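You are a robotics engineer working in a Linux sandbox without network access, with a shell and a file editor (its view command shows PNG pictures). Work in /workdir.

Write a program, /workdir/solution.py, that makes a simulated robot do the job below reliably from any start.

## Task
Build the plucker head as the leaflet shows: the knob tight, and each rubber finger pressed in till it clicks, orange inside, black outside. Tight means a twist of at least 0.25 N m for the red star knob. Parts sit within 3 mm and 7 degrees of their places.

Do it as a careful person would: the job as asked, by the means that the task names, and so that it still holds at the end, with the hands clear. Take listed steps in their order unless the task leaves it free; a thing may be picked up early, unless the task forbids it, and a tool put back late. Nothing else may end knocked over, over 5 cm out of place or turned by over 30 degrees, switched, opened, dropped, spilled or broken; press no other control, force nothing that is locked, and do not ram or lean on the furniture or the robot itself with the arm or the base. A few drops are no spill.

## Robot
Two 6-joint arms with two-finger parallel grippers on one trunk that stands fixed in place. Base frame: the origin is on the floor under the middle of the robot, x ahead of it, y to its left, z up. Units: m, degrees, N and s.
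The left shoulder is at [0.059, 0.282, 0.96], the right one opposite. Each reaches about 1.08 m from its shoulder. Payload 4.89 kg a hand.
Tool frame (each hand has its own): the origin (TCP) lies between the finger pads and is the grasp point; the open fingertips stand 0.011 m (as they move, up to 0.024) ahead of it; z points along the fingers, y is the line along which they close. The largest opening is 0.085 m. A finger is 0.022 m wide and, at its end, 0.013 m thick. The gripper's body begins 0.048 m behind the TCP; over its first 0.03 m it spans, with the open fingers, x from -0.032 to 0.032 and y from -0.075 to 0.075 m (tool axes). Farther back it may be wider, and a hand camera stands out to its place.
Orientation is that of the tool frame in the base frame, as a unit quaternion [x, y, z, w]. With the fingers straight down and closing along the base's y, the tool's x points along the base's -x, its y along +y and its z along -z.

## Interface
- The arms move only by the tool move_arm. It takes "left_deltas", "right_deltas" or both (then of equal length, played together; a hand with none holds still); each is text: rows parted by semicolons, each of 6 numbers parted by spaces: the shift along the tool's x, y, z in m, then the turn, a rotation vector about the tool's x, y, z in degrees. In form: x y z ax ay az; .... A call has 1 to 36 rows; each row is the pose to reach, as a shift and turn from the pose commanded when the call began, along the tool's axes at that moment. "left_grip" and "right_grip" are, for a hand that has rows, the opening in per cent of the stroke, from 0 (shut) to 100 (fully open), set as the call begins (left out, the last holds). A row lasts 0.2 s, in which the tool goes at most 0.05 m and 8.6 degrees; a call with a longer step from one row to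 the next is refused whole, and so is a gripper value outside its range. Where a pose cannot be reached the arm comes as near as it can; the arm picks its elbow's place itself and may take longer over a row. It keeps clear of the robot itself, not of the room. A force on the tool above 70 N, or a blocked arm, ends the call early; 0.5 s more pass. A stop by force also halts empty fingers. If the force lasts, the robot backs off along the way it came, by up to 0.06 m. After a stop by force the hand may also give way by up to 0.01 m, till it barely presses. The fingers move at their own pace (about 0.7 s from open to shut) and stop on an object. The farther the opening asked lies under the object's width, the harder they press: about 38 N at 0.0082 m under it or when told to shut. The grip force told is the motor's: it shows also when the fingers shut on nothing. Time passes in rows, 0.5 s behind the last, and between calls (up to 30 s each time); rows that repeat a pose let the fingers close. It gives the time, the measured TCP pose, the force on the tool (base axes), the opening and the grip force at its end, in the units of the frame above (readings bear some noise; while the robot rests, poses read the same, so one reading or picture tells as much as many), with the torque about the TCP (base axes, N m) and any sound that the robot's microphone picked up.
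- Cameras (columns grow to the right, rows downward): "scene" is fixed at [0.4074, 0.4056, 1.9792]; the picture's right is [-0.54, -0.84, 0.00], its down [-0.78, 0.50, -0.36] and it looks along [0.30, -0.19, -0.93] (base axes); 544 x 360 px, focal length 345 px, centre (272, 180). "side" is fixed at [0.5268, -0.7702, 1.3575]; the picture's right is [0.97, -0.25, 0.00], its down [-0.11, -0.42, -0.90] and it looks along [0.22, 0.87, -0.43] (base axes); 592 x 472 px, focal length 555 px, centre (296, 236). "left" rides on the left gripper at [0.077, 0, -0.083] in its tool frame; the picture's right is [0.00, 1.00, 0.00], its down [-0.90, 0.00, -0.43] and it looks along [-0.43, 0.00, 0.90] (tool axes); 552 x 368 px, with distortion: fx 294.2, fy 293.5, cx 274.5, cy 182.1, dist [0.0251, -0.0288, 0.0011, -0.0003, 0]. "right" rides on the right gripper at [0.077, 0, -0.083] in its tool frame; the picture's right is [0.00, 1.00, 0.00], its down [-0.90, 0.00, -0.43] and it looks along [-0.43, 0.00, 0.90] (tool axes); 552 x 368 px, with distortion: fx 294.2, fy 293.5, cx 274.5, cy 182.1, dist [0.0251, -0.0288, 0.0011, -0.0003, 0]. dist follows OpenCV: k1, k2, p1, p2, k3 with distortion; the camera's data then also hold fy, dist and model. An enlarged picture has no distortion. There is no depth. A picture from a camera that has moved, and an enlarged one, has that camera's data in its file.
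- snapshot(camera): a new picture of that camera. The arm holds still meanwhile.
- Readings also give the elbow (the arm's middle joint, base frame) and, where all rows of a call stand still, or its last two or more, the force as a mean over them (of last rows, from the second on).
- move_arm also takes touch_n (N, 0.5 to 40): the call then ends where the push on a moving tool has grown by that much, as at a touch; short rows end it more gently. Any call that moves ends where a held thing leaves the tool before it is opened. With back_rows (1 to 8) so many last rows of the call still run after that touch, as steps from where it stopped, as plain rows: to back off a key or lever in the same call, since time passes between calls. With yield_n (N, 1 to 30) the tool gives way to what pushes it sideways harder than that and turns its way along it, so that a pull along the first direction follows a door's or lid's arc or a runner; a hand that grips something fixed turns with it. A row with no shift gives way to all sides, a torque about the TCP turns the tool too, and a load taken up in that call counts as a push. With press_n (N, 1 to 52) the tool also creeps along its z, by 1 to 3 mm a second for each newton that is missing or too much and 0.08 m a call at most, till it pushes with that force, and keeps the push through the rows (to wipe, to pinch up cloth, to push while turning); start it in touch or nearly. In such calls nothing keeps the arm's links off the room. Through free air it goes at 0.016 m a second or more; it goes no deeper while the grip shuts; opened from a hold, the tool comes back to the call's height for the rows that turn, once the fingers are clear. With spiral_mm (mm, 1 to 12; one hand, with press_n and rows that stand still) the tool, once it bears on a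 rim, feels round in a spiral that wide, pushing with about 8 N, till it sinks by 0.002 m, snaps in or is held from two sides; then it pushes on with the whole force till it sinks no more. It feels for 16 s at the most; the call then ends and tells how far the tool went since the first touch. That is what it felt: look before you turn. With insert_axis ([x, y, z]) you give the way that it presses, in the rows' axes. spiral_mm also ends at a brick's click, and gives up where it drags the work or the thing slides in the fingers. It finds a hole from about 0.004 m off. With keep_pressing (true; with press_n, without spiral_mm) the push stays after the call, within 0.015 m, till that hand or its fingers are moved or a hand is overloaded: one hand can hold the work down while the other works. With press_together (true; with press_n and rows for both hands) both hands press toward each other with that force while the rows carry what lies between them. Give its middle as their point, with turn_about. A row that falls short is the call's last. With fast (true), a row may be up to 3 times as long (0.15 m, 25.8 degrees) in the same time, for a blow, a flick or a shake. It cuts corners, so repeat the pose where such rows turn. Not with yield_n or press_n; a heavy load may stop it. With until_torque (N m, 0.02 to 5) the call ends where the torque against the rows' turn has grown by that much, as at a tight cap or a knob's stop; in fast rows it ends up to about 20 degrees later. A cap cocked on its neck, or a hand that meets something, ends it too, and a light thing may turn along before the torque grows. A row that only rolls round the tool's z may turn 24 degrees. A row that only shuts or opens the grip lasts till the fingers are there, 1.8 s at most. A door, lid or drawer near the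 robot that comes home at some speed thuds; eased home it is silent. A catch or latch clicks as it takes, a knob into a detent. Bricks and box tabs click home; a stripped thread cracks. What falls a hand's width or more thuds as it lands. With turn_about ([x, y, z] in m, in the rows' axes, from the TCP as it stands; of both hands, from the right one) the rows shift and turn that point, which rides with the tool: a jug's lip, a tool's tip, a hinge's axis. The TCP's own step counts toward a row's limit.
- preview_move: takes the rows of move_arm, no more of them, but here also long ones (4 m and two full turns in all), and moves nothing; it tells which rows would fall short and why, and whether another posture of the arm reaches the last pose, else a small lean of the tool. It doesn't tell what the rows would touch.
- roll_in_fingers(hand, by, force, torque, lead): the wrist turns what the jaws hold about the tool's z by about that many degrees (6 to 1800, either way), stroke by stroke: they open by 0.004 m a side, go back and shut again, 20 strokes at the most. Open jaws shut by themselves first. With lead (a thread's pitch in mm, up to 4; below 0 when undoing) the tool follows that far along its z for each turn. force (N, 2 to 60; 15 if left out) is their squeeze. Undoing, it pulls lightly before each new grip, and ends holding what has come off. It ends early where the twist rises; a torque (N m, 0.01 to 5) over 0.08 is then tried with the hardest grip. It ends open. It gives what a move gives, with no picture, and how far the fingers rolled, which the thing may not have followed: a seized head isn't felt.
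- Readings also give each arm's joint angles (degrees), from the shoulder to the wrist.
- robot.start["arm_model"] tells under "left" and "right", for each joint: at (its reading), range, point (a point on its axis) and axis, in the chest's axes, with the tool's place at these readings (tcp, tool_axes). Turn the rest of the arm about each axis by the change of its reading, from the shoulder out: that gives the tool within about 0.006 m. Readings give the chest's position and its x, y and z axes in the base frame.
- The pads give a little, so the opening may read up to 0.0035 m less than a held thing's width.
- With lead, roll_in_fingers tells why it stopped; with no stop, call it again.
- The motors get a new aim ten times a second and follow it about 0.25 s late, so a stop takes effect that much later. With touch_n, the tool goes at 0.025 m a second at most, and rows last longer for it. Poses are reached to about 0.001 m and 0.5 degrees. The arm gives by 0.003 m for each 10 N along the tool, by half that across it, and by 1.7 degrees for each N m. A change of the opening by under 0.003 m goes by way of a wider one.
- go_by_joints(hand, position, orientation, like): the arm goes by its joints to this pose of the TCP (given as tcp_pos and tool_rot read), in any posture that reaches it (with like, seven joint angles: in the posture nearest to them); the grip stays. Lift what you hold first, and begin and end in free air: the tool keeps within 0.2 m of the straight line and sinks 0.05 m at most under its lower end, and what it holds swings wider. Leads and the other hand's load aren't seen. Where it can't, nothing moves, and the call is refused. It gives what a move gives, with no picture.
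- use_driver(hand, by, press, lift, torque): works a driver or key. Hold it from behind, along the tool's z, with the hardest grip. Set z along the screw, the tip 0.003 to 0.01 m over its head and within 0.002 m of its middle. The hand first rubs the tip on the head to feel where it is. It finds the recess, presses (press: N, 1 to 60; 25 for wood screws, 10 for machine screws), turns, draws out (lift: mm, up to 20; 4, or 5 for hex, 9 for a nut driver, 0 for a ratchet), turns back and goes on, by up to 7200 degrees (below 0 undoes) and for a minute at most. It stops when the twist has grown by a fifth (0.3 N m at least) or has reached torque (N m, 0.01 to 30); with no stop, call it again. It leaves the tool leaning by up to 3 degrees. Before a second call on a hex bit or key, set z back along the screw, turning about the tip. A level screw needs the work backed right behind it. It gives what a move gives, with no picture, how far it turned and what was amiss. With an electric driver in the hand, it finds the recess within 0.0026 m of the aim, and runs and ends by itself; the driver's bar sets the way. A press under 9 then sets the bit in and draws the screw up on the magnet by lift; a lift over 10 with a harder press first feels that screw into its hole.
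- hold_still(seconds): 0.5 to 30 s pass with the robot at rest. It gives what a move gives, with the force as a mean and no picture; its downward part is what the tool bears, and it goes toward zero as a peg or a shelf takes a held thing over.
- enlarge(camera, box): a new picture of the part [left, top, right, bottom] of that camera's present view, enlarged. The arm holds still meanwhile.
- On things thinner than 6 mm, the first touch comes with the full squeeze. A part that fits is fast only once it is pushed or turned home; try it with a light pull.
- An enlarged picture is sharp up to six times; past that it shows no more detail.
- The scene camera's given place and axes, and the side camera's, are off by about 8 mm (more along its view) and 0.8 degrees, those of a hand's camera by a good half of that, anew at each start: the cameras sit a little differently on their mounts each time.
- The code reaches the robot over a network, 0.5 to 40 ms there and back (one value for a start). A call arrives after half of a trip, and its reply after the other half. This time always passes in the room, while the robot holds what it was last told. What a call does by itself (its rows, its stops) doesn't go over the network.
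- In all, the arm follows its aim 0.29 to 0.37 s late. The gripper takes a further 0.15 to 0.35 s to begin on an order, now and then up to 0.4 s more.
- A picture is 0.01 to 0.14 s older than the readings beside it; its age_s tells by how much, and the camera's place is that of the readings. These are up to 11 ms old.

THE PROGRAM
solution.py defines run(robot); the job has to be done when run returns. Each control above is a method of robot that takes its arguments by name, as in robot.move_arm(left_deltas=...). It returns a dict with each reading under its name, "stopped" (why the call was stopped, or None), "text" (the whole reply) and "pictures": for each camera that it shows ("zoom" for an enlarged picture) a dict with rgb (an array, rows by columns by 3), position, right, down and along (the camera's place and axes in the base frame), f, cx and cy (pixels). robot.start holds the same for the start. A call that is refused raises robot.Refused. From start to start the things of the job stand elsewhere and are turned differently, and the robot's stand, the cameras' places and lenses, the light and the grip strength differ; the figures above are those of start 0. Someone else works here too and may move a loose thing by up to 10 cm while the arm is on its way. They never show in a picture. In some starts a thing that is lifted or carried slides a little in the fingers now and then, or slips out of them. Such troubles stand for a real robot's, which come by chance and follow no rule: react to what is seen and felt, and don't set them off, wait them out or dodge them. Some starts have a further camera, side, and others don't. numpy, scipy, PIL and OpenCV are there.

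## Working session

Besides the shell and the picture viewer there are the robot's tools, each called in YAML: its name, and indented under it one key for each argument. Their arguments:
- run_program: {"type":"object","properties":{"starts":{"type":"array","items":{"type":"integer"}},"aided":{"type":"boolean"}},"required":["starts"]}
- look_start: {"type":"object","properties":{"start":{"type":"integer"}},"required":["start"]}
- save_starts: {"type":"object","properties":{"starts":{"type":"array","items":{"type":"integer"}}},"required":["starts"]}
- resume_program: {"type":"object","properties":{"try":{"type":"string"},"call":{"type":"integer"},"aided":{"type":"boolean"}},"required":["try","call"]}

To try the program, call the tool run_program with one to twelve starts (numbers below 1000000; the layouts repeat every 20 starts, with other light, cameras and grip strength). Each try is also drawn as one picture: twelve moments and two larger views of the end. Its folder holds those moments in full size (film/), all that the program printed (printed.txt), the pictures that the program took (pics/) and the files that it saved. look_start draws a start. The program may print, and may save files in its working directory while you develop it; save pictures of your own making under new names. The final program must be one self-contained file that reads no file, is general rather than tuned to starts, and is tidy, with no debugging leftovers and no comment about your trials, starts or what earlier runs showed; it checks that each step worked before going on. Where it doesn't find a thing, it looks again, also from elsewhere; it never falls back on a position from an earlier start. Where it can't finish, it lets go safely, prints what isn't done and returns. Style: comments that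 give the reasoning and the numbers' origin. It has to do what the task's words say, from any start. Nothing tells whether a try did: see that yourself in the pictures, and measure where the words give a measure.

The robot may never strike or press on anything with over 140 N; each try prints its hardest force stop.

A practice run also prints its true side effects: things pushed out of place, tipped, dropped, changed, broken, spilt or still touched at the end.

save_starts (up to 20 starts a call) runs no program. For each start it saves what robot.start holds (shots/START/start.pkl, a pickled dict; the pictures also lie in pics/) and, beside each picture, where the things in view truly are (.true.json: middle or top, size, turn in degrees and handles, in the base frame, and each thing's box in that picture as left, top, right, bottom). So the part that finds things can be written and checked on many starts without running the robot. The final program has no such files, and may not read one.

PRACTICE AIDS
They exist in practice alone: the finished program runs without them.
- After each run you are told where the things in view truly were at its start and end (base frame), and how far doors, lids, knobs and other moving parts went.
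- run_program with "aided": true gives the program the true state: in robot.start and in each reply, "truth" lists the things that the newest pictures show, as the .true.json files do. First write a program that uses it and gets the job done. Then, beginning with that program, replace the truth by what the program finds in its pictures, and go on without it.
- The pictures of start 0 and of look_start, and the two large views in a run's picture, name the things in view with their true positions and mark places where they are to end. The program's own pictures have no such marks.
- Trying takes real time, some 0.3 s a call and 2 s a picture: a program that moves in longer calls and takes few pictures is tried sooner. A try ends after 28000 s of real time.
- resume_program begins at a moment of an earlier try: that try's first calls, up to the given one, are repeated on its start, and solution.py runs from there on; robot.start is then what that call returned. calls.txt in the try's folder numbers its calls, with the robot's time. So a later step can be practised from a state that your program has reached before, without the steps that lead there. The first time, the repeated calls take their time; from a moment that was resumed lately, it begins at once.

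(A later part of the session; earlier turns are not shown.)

run_program:
  starts: [500,501,502,503,512,513,514,515,516,517,518,519]

```text
start 500: the program ran to its end; ended at 927 s after 433 calls; force stops 0; side effects: none; picture: runs/062_start500/film.png
truly, at the start (base frame, m): plucker hub middle [0.814, 0.19, 0.891], turned 112.0 degrees; blue seal ring middle [0.727, 0.67, 0.846], turned -47.0 degrees; white finger plate middle [0.882, 0.475, 0.859], turned -70.0 degrees; brass washer middle [0.722, 0.556, 0.848], turned 77.0 degrees; red star knob middle [0.737, 0.393, 0.854], turned -90.0 degrees; black rubber finger middle [0.795, -0.284, 0.888], turned 65.0 degrees; black rubber finger middle [0.676, -0.164, 0.888], turned 71.0 degrees; black rubber finger middle [0.75, -0.21, 0.894], turned -90.0 degrees; black rubber finger middle [0.8, 0.037, 0.888], turned -143.0 degrees; black rubber finger middle [0.849, -0.345, 0.888], turned -151.0 degrees; black rubber finger middle [0.874, -0.03, 0.894], turned -90.0 degrees; black rubber finger middle [0.699, 0.05, 0.888], turned 68.0 degrees; black rubber finger middle [0.675, -0.048, 0.888], turned 144.0 degrees; orange rubber finger middle [0.876, 0.052, 0.888], turned -21.0 degrees; orange rubber finger middle [0.812, -0.03, 0.894], turned -90.0 degrees; orange rubber finger middle [0.751, -0.151, 0.894], turned -74.0 degrees
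truly, at the end (base frame, m): plucker hub middle [0.814, 0.19, 0.891], turned 112.0 degrees; blue seal ring middle [0.814, 0.191, 0.882], turned -83.0 degrees; white finger plate middle [0.814, 0.19, 0.903], turned -67.0 degrees; brass washer middle [0.814, 0.191, 0.923], turned 69.0 degrees; red star knob middle [0.814, 0.19, 0.938], turned -126.0 degrees; black rubber finger middle [0.76, 0.136, 0.939], turned 110.0 degrees; black rubber finger middle [0.891, 0.19, 0.939], turned 85.0 degrees; black rubber finger middle [0.737, 0.19, 0.939], turned -63.0 degrees; black rubber finger middle [0.869, 0.245, 0.939], turned -76.0 degrees; black rubber finger middle [0.815, 0.113, 0.939], turned -106.0 degrees; black rubber finger middle [0.869, 0.136, 0.939], turned -83.0 degrees; black rubber finger middle [0.814, 0.267, 0.939], turned 113.0 degrees; black rubber finger middle [0.76, 0.245, 0.939], turned 159.0 degrees; orange rubber finger middle [0.832, 0.148, 0.939], turned -14.0 degrees; orange rubber finger middle [0.797, 0.233, 0.939], turned -75.0 degrees; orange rubber finger middle [0.857, 0.208, 0.939], turned -41.0 degrees
The plucker head is built.

start 501: the program ran to its end; ended at 927 s after 441 calls; force stops 0; side effects: none; picture: runs/062_start501/film.png
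truly, at the start (base frame, m): plucker hub middle [0.73, 0.073, 0.891], turned -93.0 degrees; blue seal ring middle [0.687, 0.46, 0.85], turned -90.0 degrees; white finger plate middle [0.832, 0.375, 0.859], turned -70.0 degrees; brass washer middle [0.628, 0.368, 0.844], turned -127.0 degrees; red star knob middle [0.653, 0.226, 0.853], turned -38.0 degrees; black rubber finger middle [0.858, -0.017, 0.888], turned 137.0 degrees; black rubber finger middle [0.637, -0.243, 0.888], turned -113.0 degrees; black rubber finger middle [0.642, -0.347, 0.888], turned -161.0 degrees; black rubber finger middle [0.785, -0.369, 0.888], turned -24.0 degrees; black rubber finger middle [0.762, -0.31, 0.894], turned -90.0 degrees; black rubber finger middle [0.632, -0.079, 0.888], turned 79.0 degrees; black rubber finger middle [0.824, -0.19, 0.894], turned -90.0 degrees; black rubber finger middle [0.709, -0.076, 0.888], turned 6.0 degrees; orange rubber finger middle [0.835, -0.386, 0.888], turned -86.0 degrees; orange rubber finger middle [0.772, -0.075, 0.888], turned -137.0 degrees; orange rubber finger middle [0.762, -0.25, 0.894], turned -90.0 degrees
truly, at the end (base frame, m): plucker hub middle [0.73, 0.073, 0.891], turned -93.0 degrees; blue seal ring middle [0.73, 0.073, 0.882], turned -143.0 degrees; white finger plate middle [0.73, 0.073, 0.903], turned -93.0 degrees; brass washer middle [0.73, 0.073, 0.923], turned -150.0 degrees; red star knob middle [0.73, 0.073, 0.938], turned -122.0 degrees; black rubber finger middle [0.803, 0.098, 0.939], turned 160.0 degrees; black rubber finger middle [0.799, 0.04, 0.939], turned -128.0 degrees; black rubber finger middle [0.657, 0.048, 0.939], turned -122.0 degrees; black rubber finger middle [0.661, 0.106, 0.939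], turned -16.0 degrees; black rubber finger middle [0.696, 0.004, 0.939], turned -67.0 degrees; black rubber finger middle [0.763, 0.142, 0.939], turned 109.0 degrees; black rubber finger middle [0.755, 0.0, 0.939], turned -105.0 degrees; black rubber finger middle [0.704, 0.146, 0.939], turned 7.0 degrees; orange rubber finger middle [0.776, 0.07, 0.939], turned -56.0 degrees; orange rubber finger middle [0.732, 0.119, 0.939], turned -122.0 degrees; orange rubber finger middle [0.727, 0.027, 0.939], turned -68.0 degrees
The plucker head is built.

start 502: the program ran to its end; ended at 1020 s after 457 calls; force stops 0; side effects: none; picture: runs/062_start502/film.png
truly, at the start (base frame, m): plucker hub middle [0.806, 0.169, 0.891], turned 86.0 degrees; blue seal ring middle [0.736, 0.593, 0.846], turned -84.0 degrees; white finger plate middle [0.816, 0.418, 0.859], turned -71.0 degrees; brass washer middle [0.668, 0.421, 0.848], turned -91.0 degrees; red star knob middle [0.637, 0.197, 0.85], turned 18.0 degrees; black rubber finger middle [0.639, -0.192, 0.888], turned 132.0 degrees; black rubber finger middle [0.818, -0.384, 0.888], turned -94.0 degrees; black rubber finger middle [0.674, -0.338, 0.888], turned -19.0 degrees; black rubber finger middle [0.842, 0.051, 0.888], turned -49.0 degrees; black rubber finger middle [0.744, -0.02, 0.888], turned 107.0 degrees; black rubber finger middle [0.641, -0.254, 0.888], turned -144.0 degrees; black rubber finger middle [0.739, -0.336, 0.888], turned -177.0 degrees; black rubber finger middle [0.91, -0.147, 0.855], turned 55.0 degrees; orange rubber finger middle [0.812, -0.002, 0.888], turned -70.0 degrees; orange rubber finger middle [0.638, 0.071, 0.888], turned -159.0 degrees; orange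 rubber finger middle [0.782, -0.315, 0.888], turned 8.0 degrees
truly, at the end (base frame, m): plucker hub middle [0.806, 0.169, 0.891], turned 86.0 degrees; blue seal ring middle [0.806, 0.169, 0.882], turned -159.0 degrees; white finger plate middle [0.806, 0.169, 0.903], turned -94.0 degrees; brass washer middle [0.806, 0.169, 0.923], turned -108.0 degrees; red star knob middle [0.806, 0.169, 0.938], turned -16.0 degrees; black rubber finger middle [0.876, 0.136, 0.939], turned 125.0 degrees; black rubber finger middle [0.773, 0.1, 0.939], turned -49.0 degrees; black rubber finger middle [0.831, 0.097, 0.939], turned -4.0 degrees; black rubber finger middle [0.734, 0.144, 0.939], turned -86.0 degrees; black rubber finger middle [0.84, 0.239, 0.939], turned 137.0 degrees; black rubber finger middle [0.879, 0.194, 0.939], turned -62.0 degrees; black rubber finger middle [0.737, 0.203, 0.939], turned -147.0 degrees; black rubber finger middle [0.781, 0.242, 0.939], turned -117.0 degrees; orange rubber finger middle [0.852, 0.167, 0.939], turned -54.0 degrees; orange rubber finger middle [0.809, 0.215, 0.939], turned -144.0 degrees; orange rubber finger middle [0.804, 0.123, 0.939], turned 46.0 degrees
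the jaws did not close on the washer part alone
The plucker head is built.

start 503: the program ran to its end; ended at 926 s after 427 calls; force stops 0; side effects: none; picture: runs/062_start503/film.png
truly, at the start (base frame, m): plucker hub middle [0.74, -0.028, 0.891], turned -89.0 degrees; blue seal ring middle [0.819, 0.473, 0.846], turned -164.0 degrees; white finger plate middle [0.832, 0.275, 0.859], turned -70.0 degrees; brass washer middle [0.688, 0.094, 0.844], turned 25.0 degrees; red star knob middle [0.671, 0.231, 0.854], turned 174.0 degrees; black rubber finger middle [0.649, -0.145, 0.888], turned -61.0 degrees; black rubber finger middle [0.7, -0.35, 0.894], turned -90.0 degrees; black rubber finger middle [0.636, -0.499, 0.888], turned 92.0 degrees; black rubber finger middle [0.839, -0.519, 0.888], turned 9.0 degrees; black rubber finger middle [0.623, -0.318, 0.888], turned -107.0 degrees; black rubber finger middle [0.628, -0.234, 0.888], turned -102.0 degrees; black rubber finger middle [0.809, -0.166, 0.888], turned 174.0 degrees; black rubber finger middle [0.824, -0.35, 0.894], turned -90.0 degrees; orange rubber finger middle [0.859, -0.139, 0.888], turned 73.0 degrees; orange rubber finger middle [0.76, -0.145, 0.888], turned -55.0 degrees; orange rubber finger middle [0.685, -0.53, 0.888], turned -29.0 degrees
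truly, at the end (base frame, m): plucker hub middle [0.74, -0.028, 0.891], turned -89.0 degrees; blue seal ring middle [0.74, -0.028, 0.882], turned 159.0 degrees; white finger plate middle [0.74, -0.028, 0.903], turned -89.0 degrees; brass washer middle [0.74, -0.028, 0.923], turned 53.0 degrees; red star knob middle [0.74, -0.028, 0.938], turned 107.0 degrees; black rubber finger middle [0.768, 0.043, 0.939], turned -46.0 degrees; black rubber finger middle [0.668, 0.0, 0.939], turned -90.0 degrees; black rubber finger middle [0.711, -0.1, 0.939], turned 130.0 degrees; black rubber finger middle [0.81, 0.002, 0.939], turned 69.0 degrees; black rubber finger middle [0.77, -0.099, 0.939], turned -107.0 degrees; black rubber finger middle [0.811, -0.057, 0.939], turned -109.0 degrees; black rubber finger middle [0.709, 0.042, 0.939], turned 160.0 degrees; black rubber finger middle [0.669, -0.059, 0.939], turned -65.0 degrees; orange rubber finger middle [0.786, -0.028, 0.939], turned 90.0 degrees; orange rubber finger middle [0.739, 0.018, 0.939], turned -100.0 degrees; orange rubber finger middle [0.694, -0.029, 0.939], turned 14.0 degrees
The plucker head is built.

start 512: the program ran to its end; ended at 964 s after 443 calls; force stops 0; side effects: none; picture: runs/062_start512/film.png
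truly, at the start (base frame, m): plucker hub middle [0.758, 0.092, 0.891], turned -103.0 degrees; blue seal ring middle [0.689, 0.456, 0.85], turned -90.0 degrees; white finger plate middle [0.834, 0.371, 0.859], turned -70.0 degrees; brass washer middle [0.696, 0.553, 0.844], turned -56.0 degrees; red star knob middle [0.669, 0.31, 0.855], turned -14.0 degrees; black rubber finger middle [0.7, -0.13, 0.894], turned -90.0 degrees; black rubber finger middle [0.645, -0.05, 0.888], turned -137.0 degrees; black rubber finger middle [0.643, -0.317, 0.888], turned 132.0 degrees; black rubber finger middle [0.644, -0.125, 0.888], turned -107.0 degrees; black rubber finger middle [0.783, -0.448, 0.888], turned 154.0 degrees; black rubber finger middle [0.785, -0.048, 0.888], turned -17.0 degrees; black rubber finger middle [0.621, -0.258, 0.888], turned 2.0 degrees; black rubber finger middle [0.91, -0.184, 0.855], turned 91.0 degrees; orange rubber finger middle [0.698, -0.066, 0.888], turned 117.0 degrees; orange rubber finger middle [0.625, 0.065, 0.888], turned 105.0 degrees; orange rubber finger middle [0.802, -0.387, 0.888], turned -19.0 degrees
truly, at the end (base frame, m): plucker hub middle [0.758, 0.092, 0.891], turned -103.0 degrees; blue seal ring middle [0.758, 0.091, 0.882], turned 112.0 degrees; white finger plate middle [0.758, 0.092, 0.903], turned -103.0 degrees; brass washer middle [0.759, 0.092, 0.923], turned -113.0 degrees; red star knob middle [0.758, 0.092, 0.938], turned -134.0 degrees; black rubber finger middle [0.695, 0.136, 0.939], turned -90.0 degrees; black rubber finger middle [0.744, 0.168, 0.939], turned -121.0 degrees; black rubber finger middle [0.713, 0.029, 0.939], turned 155.0 degrees; black rubber finger middle [0.771, 0.016, 0.939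], turned -99.0 degrees; black rubber finger middle [0.682, 0.079, 0.939], turned -161.0 degrees; black rubber finger middle [0.833, 0.105, 0.939], turned -2.0 degrees; black rubber finger middle [0.82, 0.048, 0.939], turned -12.0 degrees; black rubber finger middle [0.802, 0.155, 0.939], turned 157.0 degrees; orange rubber finger middle [0.802, 0.082, 0.939], turned 132.0 degrees; orange rubber finger middle [0.768, 0.137, 0.939], turned 113.0 degrees; orange rubber finger middle [0.713, 0.102, 0.939], turned 18.0 degrees
The plucker head is built.

start 513: the program ran to its end; ended at 960 s after 443 calls; force stops 0; side effects: none; picture: runs/062_start513/film.png
truly, at the start (base frame, m): plucker hub middle [0.819, 0.093, 0.891], turned 81.0 degrees; blue seal ring middle [0.725, 0.489, 0.85], turned -92.0 degrees; white finger plate middle [0.867, 0.399, 0.859], turned -72.0 degrees; brass washer middle [0.719, 0.404, 0.848], turned -92.0 degrees; red star knob middle [0.676, 0.199, 0.85], turned 82.0 degrees; black rubber finger middle [0.672, -0.265, 0.888], turned 3.0 degrees; black rubber finger middle [0.679, -0.206, 0.888], turned 120.0 degrees; black rubber finger middle [0.945, -0.129, 0.882], turned 41.0 degrees; black rubber finger middle [0.765, -0.389, 0.888], turned 129.0 degrees; black rubber finger middle [0.726, -0.062, 0.888], turned 20.0 degrees; black rubber finger middle [0.674, -0.039, 0.888], turned 166.0 degrees; black rubber finger middle [0.812, -0.034, 0.888], turned 160.0 degrees; black rubber finger middle [0.874, -0.25, 0.894], turned -90.0 degrees; orange rubber finger middle [0.689, 0.089, 0.888], turned -68.0 degrees; orange rubber finger middle [0.703, -0.389, 0.888], turned 172.0 degrees; orange rubber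 finger middle [0.675, -0.137, 0.888], turned 66.0 degrees
truly, at the end (base frame, m): plucker hub middle [0.819, 0.093, 0.891], turned 81.0 degrees; blue seal ring middle [0.818, 0.094, 0.882], turned -144.0 degrees; white finger plate middle [0.819, 0.094, 0.903], turned -99.0 degrees; brass washer middle [0.819, 0.094, 0.923], turned -114.0 degrees; red star knob middle [0.819, 0.093, 0.938], turned 37.0 degrees; black rubber finger middle [0.885, 0.054, 0.939], turned 3.0 degrees; black rubber finger middle [0.837, 0.019, 0.939], turned 120.0 degrees; black rubber finger middle [0.754, 0.134, 0.939], turned 5.0 degrees; black rubber finger middle [0.745, 0.076, 0.939], turned 166.0 degrees; black rubber finger middle [0.86, 0.159, 0.939], turned 66.0 degrees; black rubber finger middle [0.802, 0.169, 0.939], turned -179.0 degrees; black rubber finger middle [0.894, 0.112, 0.939], turned 160.0 degrees; black rubber finger middle [0.779, 0.028, 0.939], turned -67.0 degrees; orange rubber finger middle [0.827, 0.139, 0.939], turned -60.0 degrees; orange rubber finger middle [0.812, 0.048, 0.939], turned -158.0 degrees; orange rubber finger middle [0.865, 0.087, 0.939], turned 81.0 degrees
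The plucker head is built.

start 514: the program ran to its end; ended at 1078 s after 478 calls; force stops 0; side effects: none; picture: runs/062_start514/film.png
truly, at the start (base frame, m): plucker hub middle [0.816, 0.154, 0.891], turned -77.0 degrees; blue seal ring middle [0.655, 0.239, 0.846], turned -90.0 degrees; white finger plate middle [0.832, 0.425, 0.859], turned -70.0 degrees; brass washer middle [0.684, 0.425, 0.848], turned -90.0 degrees; red star knob middle [0.687, 0.343, 0.854], turned -90.0 degrees; black rubber finger middle [0.763, -0.022, 0.888], turned -8.0 degrees; black rubber finger middle [0.639, -0.031, 0.888], turned 10.0 degrees; black rubber finger middle [0.7, -0.26, 0.894], turned -90.0 degrees; black rubber finger middle [0.667, 0.015, 0.888], turned 173.0 degrees; black rubber finger middle [0.647, -0.333, 0.888], turned -107.0 degrees; black rubber finger middle [0.627, -0.209, 0.888], turned 109.0 degrees; black rubber finger middle [0.91, -0.165, 0.855], turned -96.0 degrees; black rubber finger middle [0.829, 0.023, 0.888], turned -89.0 degrees; orange rubber finger middle [0.629, -0.284, 0.888], turned -70.0 degrees; orange rubber finger middle [0.676, 0.097, 0.888], turned 145.0 degrees; orange rubber finger middle [0.715, -0.33, 0.888], turned -141.0 degrees
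truly, at the end (base frame, m): plucker hub middle [0.816, 0.154, 0.891], turned -77.0 degrees; blue seal ring middle [0.816, 0.153, 0.882], turned -24.0 degrees; white finger plate middle [0.816, 0.153, 0.903], turned -77.0 degrees; brass washer middle [0.816, 0.153, 0.923], turned -106.0 degrees; red star knob middle [0.816, 0.154, 0.938], turned 170.0 degrees; black rubber finger middle [0.892, 0.14, 0.939], turned -23.0 degrees; black rubber finger middle [0.772, 0.217, 0.939], turned 40.0 degrees; black rubber finger middle [0.879, 0.198, 0.939], turned -2.0 degrees; black rubber finger middle [0.829, 0.229, 0.939], turned -127.0 degrees; black rubber finger middle [0.753, 0.109, 0.939], turned -62.0 degrees; black rubber finger middle [0.86, 0.09, 0.939], turned 131.0 degrees; black rubber finger middle [0.74, 0.167, 0.939], turned 21.0 degrees; black rubber finger middle [0.803, 0.078, 0.939], turned -81.0 degrees; orange rubber finger middle [0.861, 0.163, 0.939], turned -47.0 degrees; orange rubber finger middle [0.806, 0.198, 0.939], turned 153.0 degrees; orange rubber finger middle [0.771, 0.143, 0.939], turned -101.0 degrees
the ring part is not where it was seen
The plucker head is built.

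start 515: the program ran to its end; ended at 1059 s after 481 calls; force stops 0; side effects: none; picture: runs/062_start515/film.png
truly, at the start (base frame, m): plucker hub middle [0.784, 0.104, 0.891], turned -118.0 degrees; blue seal ring middle [0.737, 0.46, 0.85], turned -90.0 degrees; white finger plate middle [0.882, 0.375, 0.859], turned -70.0 degrees; brass washer middle [0.677, 0.385, 0.844], turned -30.0 degrees; red star knob middle [0.737, 0.293, 0.854], turned -90.0 degrees; black rubber finger middle [0.75, -0.13, 0.894], turned -90.0 degrees; black rubber finger middle [0.678, -0.093, 0.888], turned 83.0 degrees; black rubber finger middle [0.692, -0.194, 0.888], turned -144.0 degrees; black rubber finger middle [0.759, -0.061, 0.888], turned -75.0 degrees; black rubber finger middle [0.897, -0.423, 0.851], turned 156.0 degrees; black rubber finger middle [0.874, -0.13, 0.894], turned -90.0 degrees; black rubber finger middle [0.827, -0.426, 0.851], turned -4.0 degrees; black rubber finger middle [0.75, -0.389, 0.888], turned 109.0 degrees; orange rubber finger middle [0.693, -0.343, 0.888], turned 2.0 degrees; orange rubber finger middle [0.895, -0.049, 0.888], turned -146.0 degrees; orange rubber finger middle [0.674, -0.253, 0.888], turned 67.0 degrees
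truly, at the end (base frame, m): plucker hub middle [0.785, 0.104, 0.891], turned -118.0 degrees; blue seal ring middle [0.784, 0.104, 0.882], turned -150.0 degrees; white finger plate middle [0.785, 0.104, 0.903], turned -119.0 degrees; brass washer middle [0.784, 0.104, 0.923], turned -45.0 degrees; red star knob middle [0.785, 0.104, 0.938], turned -145.0 degrees; black rubber finger middle [0.833, 0.044, 0.939], turned -127.0 degrees; black rubber finger middle [0.777, 0.027, 0.939], turned 74.0 degrees; black rubber finger middle [0.861, 0.095, 0.939], turned -84.0 degrees; black rubber finger middle [0.845, 0.152, 0.939], turned -52.0 degrees; black rubber finger middle [0.793, 0.18, 0.939], turned -47.0 degrees; black rubber finger middle [0.708, 0.112, 0.939], turned -67.0 degrees; black rubber finger middle [0.736, 0.164, 0.939], turned 104.0 degrees; black rubber finger middle [0.725, 0.055, 0.939], turned 139.0 degrees; orange rubber finger middle [0.763, 0.063, 0.939], turned 32.0 degrees; orange rubber finger middle [0.825, 0.082, 0.939], turned -138.0 degrees; orange rubber finger middle [0.744, 0.126, 0.939], turned 104.0 degrees
The plucker head is built.

start 516: the program ran to its end; ended at 928 s after 428 calls; force stops 0; side effects: none; picture: runs/062_start516/film.png
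truly, at the start (base frame, m): plucker hub middle [0.84, 0.114, 0.891], turned -104.0 degrees; blue seal ring middle [0.787, 0.46, 0.85], turned -90.0 degrees; white finger plate middle [0.932, 0.375, 0.859], turned -70.0 degrees; brass washer middle [0.802, 0.578, 0.844], turned 2.0 degrees; red star knob middle [0.733, 0.276, 0.853], turned -121.0 degrees; black rubber finger middle [0.748, -0.365, 0.888], turned -32.0 degrees; black rubber finger middle [0.876, -0.387, 0.888], turned -172.0 degrees; black rubber finger middle [0.741, -0.033, 0.888], turned -82.0 degrees; black rubber finger middle [0.725, -0.141, 0.888], turned -36.0 degrees; black rubber finger middle [0.736, -0.289, 0.888], turned 42.0 degrees; black rubber finger middle [0.832, -0.033, 0.888], turned 107.0 degrees; black rubber finger middle [0.931, -0.026, 0.888], turned -89.0 degrees; black rubber finger middle [0.924, -0.25, 0.894], turned -90.0 degrees; orange rubber finger middle [0.743, -0.228, 0.888], turned 20.0 degrees; orange rubber finger middle [0.944, -0.406, 0.888], turned 15.0 degrees; orange rubber finger middle [0.801, -0.383, 0.888], turned 155.0 degrees
truly, at the end (base frame, m): plucker hub middle [0.839, 0.114, 0.891], turned -104.0 degrees; blue seal ring middle [0.839, 0.114, 0.882], turned -150.0 degrees; white finger plate middle [0.839, 0.114, 0.903], turned -104.0 degrees; brass washer middle [0.84, 0.114, 0.923], turned -35.0 degrees; red star knob middle [0.839, 0.114, 0.938], turned -170.0 degrees; black rubber finger middle [0.763, 0.102, 0.939], turned 9.0 degrees; black rubber finger middle [0.793, 0.052, 0.939], turned -135.0 degrees; black rubber finger middle [0.827, 0.19, 0.939], turned -82.0 degrees; black rubber finger middle [0.885, 0.176, 0.939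], turned 9.0 degrees; black rubber finger middle [0.915, 0.126, 0.939], turned 124.0 degrees; black rubber finger middle [0.901, 0.068, 0.939], turned 40.0 degrees; black rubber finger middle [0.851, 0.038, 0.939], turned -21.0 degrees; black rubber finger middle [0.777, 0.16, 0.939], turned -112.0 degrees; orange rubber finger middle [0.85, 0.159, 0.939], turned 43.0 degrees; orange rubber finger middle [0.828, 0.069, 0.939], turned 52.0 degrees; orange rubber finger middle [0.794, 0.125, 0.939], turned -160.0 degrees
The plucker head is built.

start 517: the program ran to its end; ended at 1067 s after 481 calls; force stops 0; side effects: none; picture: runs/062_start517/film.png
truly, at the start (base frame, m): plucker hub middle [0.905, 0.212, 0.891], turned 110.0 degrees; blue seal ring middle [0.791, 0.559, 0.85], turned -91.0 degrees; white finger plate middle [0.933, 0.47, 0.859], turned -71.0 degrees; brass washer middle [0.863, 0.682, 0.844], turned -155.0 degrees; red star knob middle [0.768, 0.411, 0.855], turned -104.0 degrees; black rubber finger middle [0.8, -0.03, 0.894], turned -90.0 degrees; black rubber finger middle [0.739, -0.018, 0.888], turned -160.0 degrees; black rubber finger middle [0.785, 0.041, 0.888], turned -7.0 degrees; black rubber finger middle [0.875, 0.04, 0.888], turned -179.0 degrees; black rubber finger middle [0.912, -0.294, 0.889], turned -170.0 degrees; black rubber finger middle [0.742, -0.085, 0.888], turned -52.0 degrees; black rubber finger middle [0.922, 0.061, 0.888], turned -98.0 degrees; black rubber finger middle [0.808, -0.288, 0.888], turned -145.0 degrees; orange rubber finger middle [0.725, -0.147, 0.888], turned 173.0 degrees; orange rubber finger middle [0.739, -0.285, 0.888], turned 58.0 degrees; orange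 rubber finger middle [0.725, -0.199, 0.888], turned -146.0 degrees
truly, at the end (base frame, m): plucker hub middle [0.905, 0.212, 0.891], turned 110.0 degrees; blue seal ring middle [0.905, 0.213, 0.882], turned -121.0 degrees; white finger plate middle [0.905, 0.212, 0.903], turned -70.0 degrees; brass washer middle [0.906, 0.213, 0.923], turned 168.0 degrees; red star knob middle [0.905, 0.212, 0.938], turned 129.0 degrees; black rubber finger middle [0.908, 0.289, 0.939], turned -15.0 degrees; black rubber finger middle [0.853, 0.268, 0.939], turned -137.0 degrees; black rubber finger middle [0.828, 0.215, 0.939], turned 0.0 degrees; black rubber finger middle [0.982, 0.209, 0.939], turned 166.0 degrees; black rubber finger middle [0.902, 0.135, 0.939], turned -110.0 degrees; black rubber finger middle [0.957, 0.155, 0.939], turned -22.0 degrees; black rubber finger middle [0.962, 0.264, 0.939], turned 173.0 degrees; black rubber finger middle [0.848, 0.16, 0.939], turned -100.0 degrees; orange rubber finger middle [0.921, 0.169, 0.939], turned -179.0 degrees; orange rubber finger middle [0.948, 0.228, 0.939], turned 89.0 degrees; orange rubber finger middle [0.889, 0.255, 0.939], turned -108.0 degrees
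the jaws did not close on the knob part alone
The plucker head is built.

start 518: the program ran to its end; ended at 1079 s after 494 calls; force stops 0; side effects: none; picture: runs/062_start518/film.png
truly, at the start (base frame, m): plucker hub middle [0.747, 0.07, 0.891], turned -90.0 degrees; blue seal ring middle [0.687, 0.46, 0.85], turned -90.0 degrees; white finger plate middle [0.832, 0.375, 0.859], turned -70.0 degrees; brass washer middle [0.627, 0.363, 0.844], turned 37.0 degrees; red star knob middle [0.728, 0.198, 0.85], turned -86.0 degrees; black rubber finger middle [0.638, -0.045, 0.888], turned 132.0 degrees; black rubber finger middle [0.63, -0.255, 0.888], turned 86.0 degrees; black rubber finger middle [0.873, -0.038, 0.851], turned 144.0 degrees; black rubber finger middle [0.763, -0.072, 0.888], turned -133.0 degrees; black rubber finger middle [0.629, -0.142, 0.888], turned 117.0 degrees; black rubber finger middle [0.629, 0.125, 0.888], turned -117.0 degrees; black rubber finger middle [0.829, -0.204, 0.894], turned -102.0 degrees; black rubber finger middle [0.757, -0.373, 0.888], turned 47.0 degrees; orange rubber finger middle [0.825, -0.044, 0.889], turned 44.0 degrees; orange rubber finger middle [0.849, -0.398, 0.888], turned 72.0 degrees; orange rubber finger middle [0.707, -0.364, 0.888], turned 2.0 degrees
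truly, at the end (base frame, m): plucker hub middle [0.747, 0.07, 0.891], turned -90.0 degrees; blue seal ring middle [0.748, 0.07, 0.882], turned -135.0 degrees; white finger plate middle [0.748, 0.07, 0.903], turned -90.0 degrees; brass washer middle [0.747, 0.071, 0.923], turned 23.0 degrees; red star knob middle [0.747, 0.07, 0.938], turned -71.0 degrees; black rubber finger middle [0.777, -0.001, 0.939], turned 124.0 degrees; black rubber finger middle [0.676, 0.041, 0.939], turned 117.0 degrees; black rubber finger middle [0.718, 0.141, 0.939], turned 22.0 degrees; black rubber finger middle [0.819, 0.1, 0.939], turned -103.0 degrees; black rubber finger middle [0.819, 0.041, 0.939], turned 109.0 degrees; black rubber finger middle [0.777, 0.141, 0.939], turned -94.0 degrees; black rubber finger middle [0.677, 0.1, 0.939], turned -117.0 degrees; black rubber finger middle [0.718, -0.001, 0.939], turned 70.0 degrees; orange rubber finger middle [0.748, 0.116, 0.939], turned 59.0 degrees; orange rubber finger middle [0.702, 0.07, 0.939], turned 109.0 degrees; orange rubber finger middle [0.748, 0.024, 0.939], turned 32.0 degrees
the black finger slides in the jaws
The plucker head is built.

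start 519: the program ran to its end; ended at 1197 s after 511 calls; force stops 0; side effects: none; picture: runs/062_start519/film.png
truly, at the start (base frame, m): plucker hub middle [0.747, 0.02, 0.891], turned -90.0 degrees; blue seal ring middle [0.704, 0.521, 0.846], turned -148.0 degrees; white finger plate middle [0.832, 0.325, 0.859], turned -70.0 degrees; brass washer middle [0.648, 0.341, 0.849], turned -150.0 degrees; red star knob middle [0.63, 0.193, 0.853], turned 70.0 degrees; black rubber finger middle [0.751, -0.118, 0.888], turned 155.0 degrees; black rubber finger middle [0.624, -0.231, 0.888], turned 53.0 degrees; black rubber finger middle [0.625, -0.334, 0.888], turned -1.0 degrees; black rubber finger middle [0.67, -0.09, 0.888], turned 101.0 degrees; black rubber finger middle [0.825, -0.36, 0.894], turned 139.0 degrees; black rubber finger middle [0.816, -0.092, 0.888], turned 99.0 degrees; black rubber finger middle [0.857, 0.013, 0.888], turned 93.0 degrees; black rubber finger middle [0.824, -0.3, 0.894], turned -90.0 degrees; orange rubber finger middle [0.642, -0.158, 0.888], turned -80.0 degrees; orange rubber finger middle [0.634, -0.035, 0.888], turned 104.0 degrees; orange rubber finger middle [0.845, -0.476, 0.888], turned -43.0 degrees
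truly, at the end (base frame, m): plucker hub middle [0.747, 0.02, 0.891], turned -90.0 degrees; blue seal ring middle [0.746, 0.02, 0.882], turned 171.0 degrees; white finger plate middle [0.747, 0.019, 0.903], turned -90.0 degrees; brass washer middle [0.747, 0.021, 0.923], turned 119.0 degrees; red star knob middle [0.747, 0.02, 0.938], turned 12.0 degrees; black rubber finger middle [0.776, 0.091, 0.939], turned 178.0 degrees; black rubber finger middle [0.818, -0.01, 0.939], turned 45.0 degrees; black rubber finger middle [0.676, 0.049, 0.939], turned -9.0 degrees; black rubber finger middle [0.777, -0.052, 0.939], turned 79.0 degrees; black rubber finger middle [0.718, -0.052, 0.939], turned 162.0 degrees; black rubber finger middle [0.818, 0.049, 0.939], turned 143.0 degrees; black rubber finger middle [0.717, 0.091, 0.939], turned 92.0 degrees; black rubber finger middle [0.676, -0.01, 0.939], turned -60.0 degrees; orange rubber finger middle [0.793, 0.019, 0.939], turned -66.0 degrees; orange rubber finger middle [0.747, 0.065, 0.939], turned 96.0 degrees; orange rubber finger middle [0.747, -0.027, 0.939], turned -6.0 degrees
The plucker head is built.
```

```bash
cd /workdir && ls runs/062_start500 runs/062_start500/film; cat runs/062_start500/printed.txt; python3 -c "
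from PIL import Image
print(Image.open('runs/062_start500/film.png').size)"; cat mont.py
```

```text
runs/062_start500:
calls.txt
film
film.png
pics
printed.txt
solution.py

runs/062_start500/film:
00_0s.png
01_23s.png
02_72s.png
03_97s.png
04_121s.png
05_167s.png
06_198s.png
07_364s.png
08_495s.png
09_613s.png
10_758s.png
11_927s.png
The plucker head is built.
(1280, 1000)
import sys
from PIL import Image, ImageDraw
def mont(files,out,cols=3,scale=1.0):
    ims=[Image.open(f).convert('RGB') for f in files]
    w=max(i.width for i in ims);h=max(i.height for i in ims)
    w=int(w*scale);h=int(h*scale)
    W=Image.new('RGB',(cols*w,((len(ims)+cols-1)//cols)*h))
    for k,(im,f) in enumerate(zip(ims,files)):
        im=im.resize((int(im.width*scale),int(im.height*scale)),Image.LANCZOS)
        ImageDraw.Draw(im).text((2,2),f.split('/')[-1],fill=(255,0,255))
        W.paste(im,((k%cols)*w,(k//cols)*h))
    W.save(out)
if __name__=='__main__':
    mont(sys.argv[4:],sys.argv[1],int(sys.argv[2]),float(sys.argv[3]))
```

View /workdir/runs/062_start519/film.png

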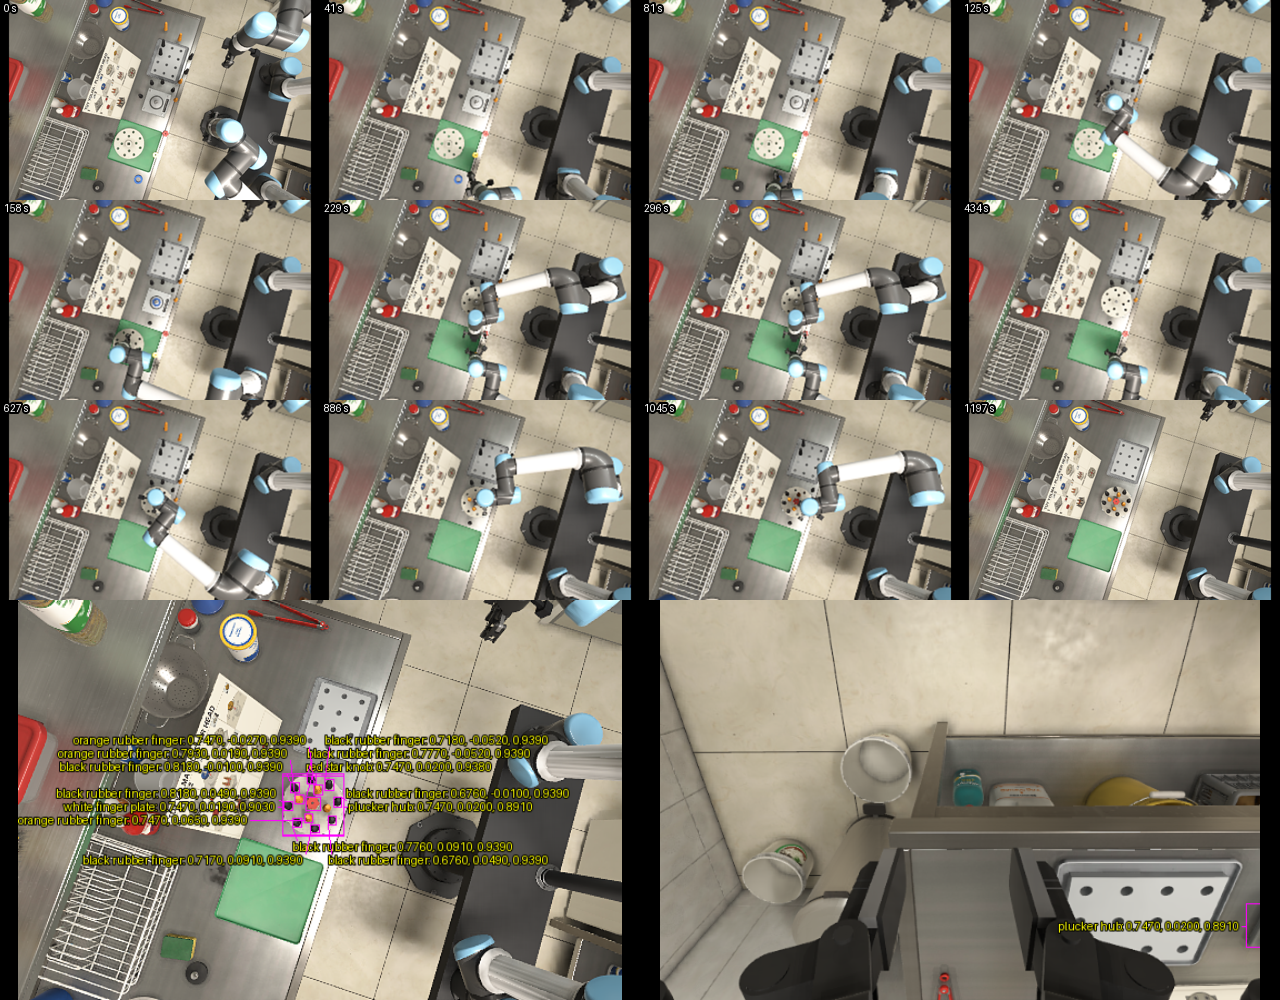

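```bash
cd /workdir && ls runs/062_start500/pics | head -8; ls runs/062_start500/pics | tail -4; python3 -c "
from PIL import Image
print(Image.open('runs/062_start500/film/11_927s.png').size)"; cat runs/062_start500/pics/000_scene.json; head -5 runs/062_start500/calls.txt | cut -c1-200
```

```text
000_left.json
000_left.png
000_right.json
000_right.png
000_scene.json
000_scene.png
000_side.json
000_side.png
463_zoom.json
463_zoom.png
465_zoom.json
465_zoom.png
(640, 400)
{"position": [0.4773, -0.0793, 1.9946], "right": [0.3939, -0.9192, 0.0], "down": [-0.8792, -0.3768, -0.2916], "along": [0.2681, 0.1149, -0.9565], "f": 417.0, "cx": 272.0, "cy": 180.0, "age_s": 0.098}1 3.1 s move_arm
2 5.6 s move_arm
3 5.6 s enlarge
4 7.7 s move_arm
5 7.7 s enlarge
```

```bash
cd /workdir && cat > dev/ends.py <<'EOF'
# close crops of the end frame round the red knob with orange and black next to it
import sys,glob,numpy as np,cv2
from PIL import Image, ImageDraw
runs=sorted(glob.glob('/workdir/runs/%s_start*'%sys.argv[1]))
tiles=[]
for r in runs:
    f=sorted(glob.glob(r+'/film/*.png'))[-1]
    im=np.array(Image.open(f).convert('RGB')); h,s,v=cv2.split(cv2.cvtColor(im.astype(np.float32)/255,cv2.COLOR_RGB2HSV))
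    B=lambda m,k: cv2.GaussianBlur(m.astype(np.float32),(0,0),k)
    sc=np.minimum(B((abs(h-32)<12)&(s>.5)&(v>.5),12),.08)*B((v<.22),20)*np.minimum(B(((h<12)|(h>350))&(s>.45),8),.08)*np.minimum(B((s<.25)&(v>.7),20),.3)
    y,x=np.unravel_index(sc.argmax(),sc.shape)
    t=Image.fromarray(im).crop((x-55,y-55,x+55,y+55)).resize((330,330),Image.LANCZOS)
    ImageDraw.Draw(t).text((3,3),r.split('/')[-1],fill=(255,0,255)); tiles.append(t)
W=Image.new('RGB',(330*4,330*((len(tiles)+3)//4)))
for k,t in enumerate(tiles): W.paste(t,(k%4*330,k//4*330))
W.save('/workdir/pics/ends_%s.png'%sys.argv[1])
EOF
python3 dev/ends.py 062
```

```text
(no output)
```

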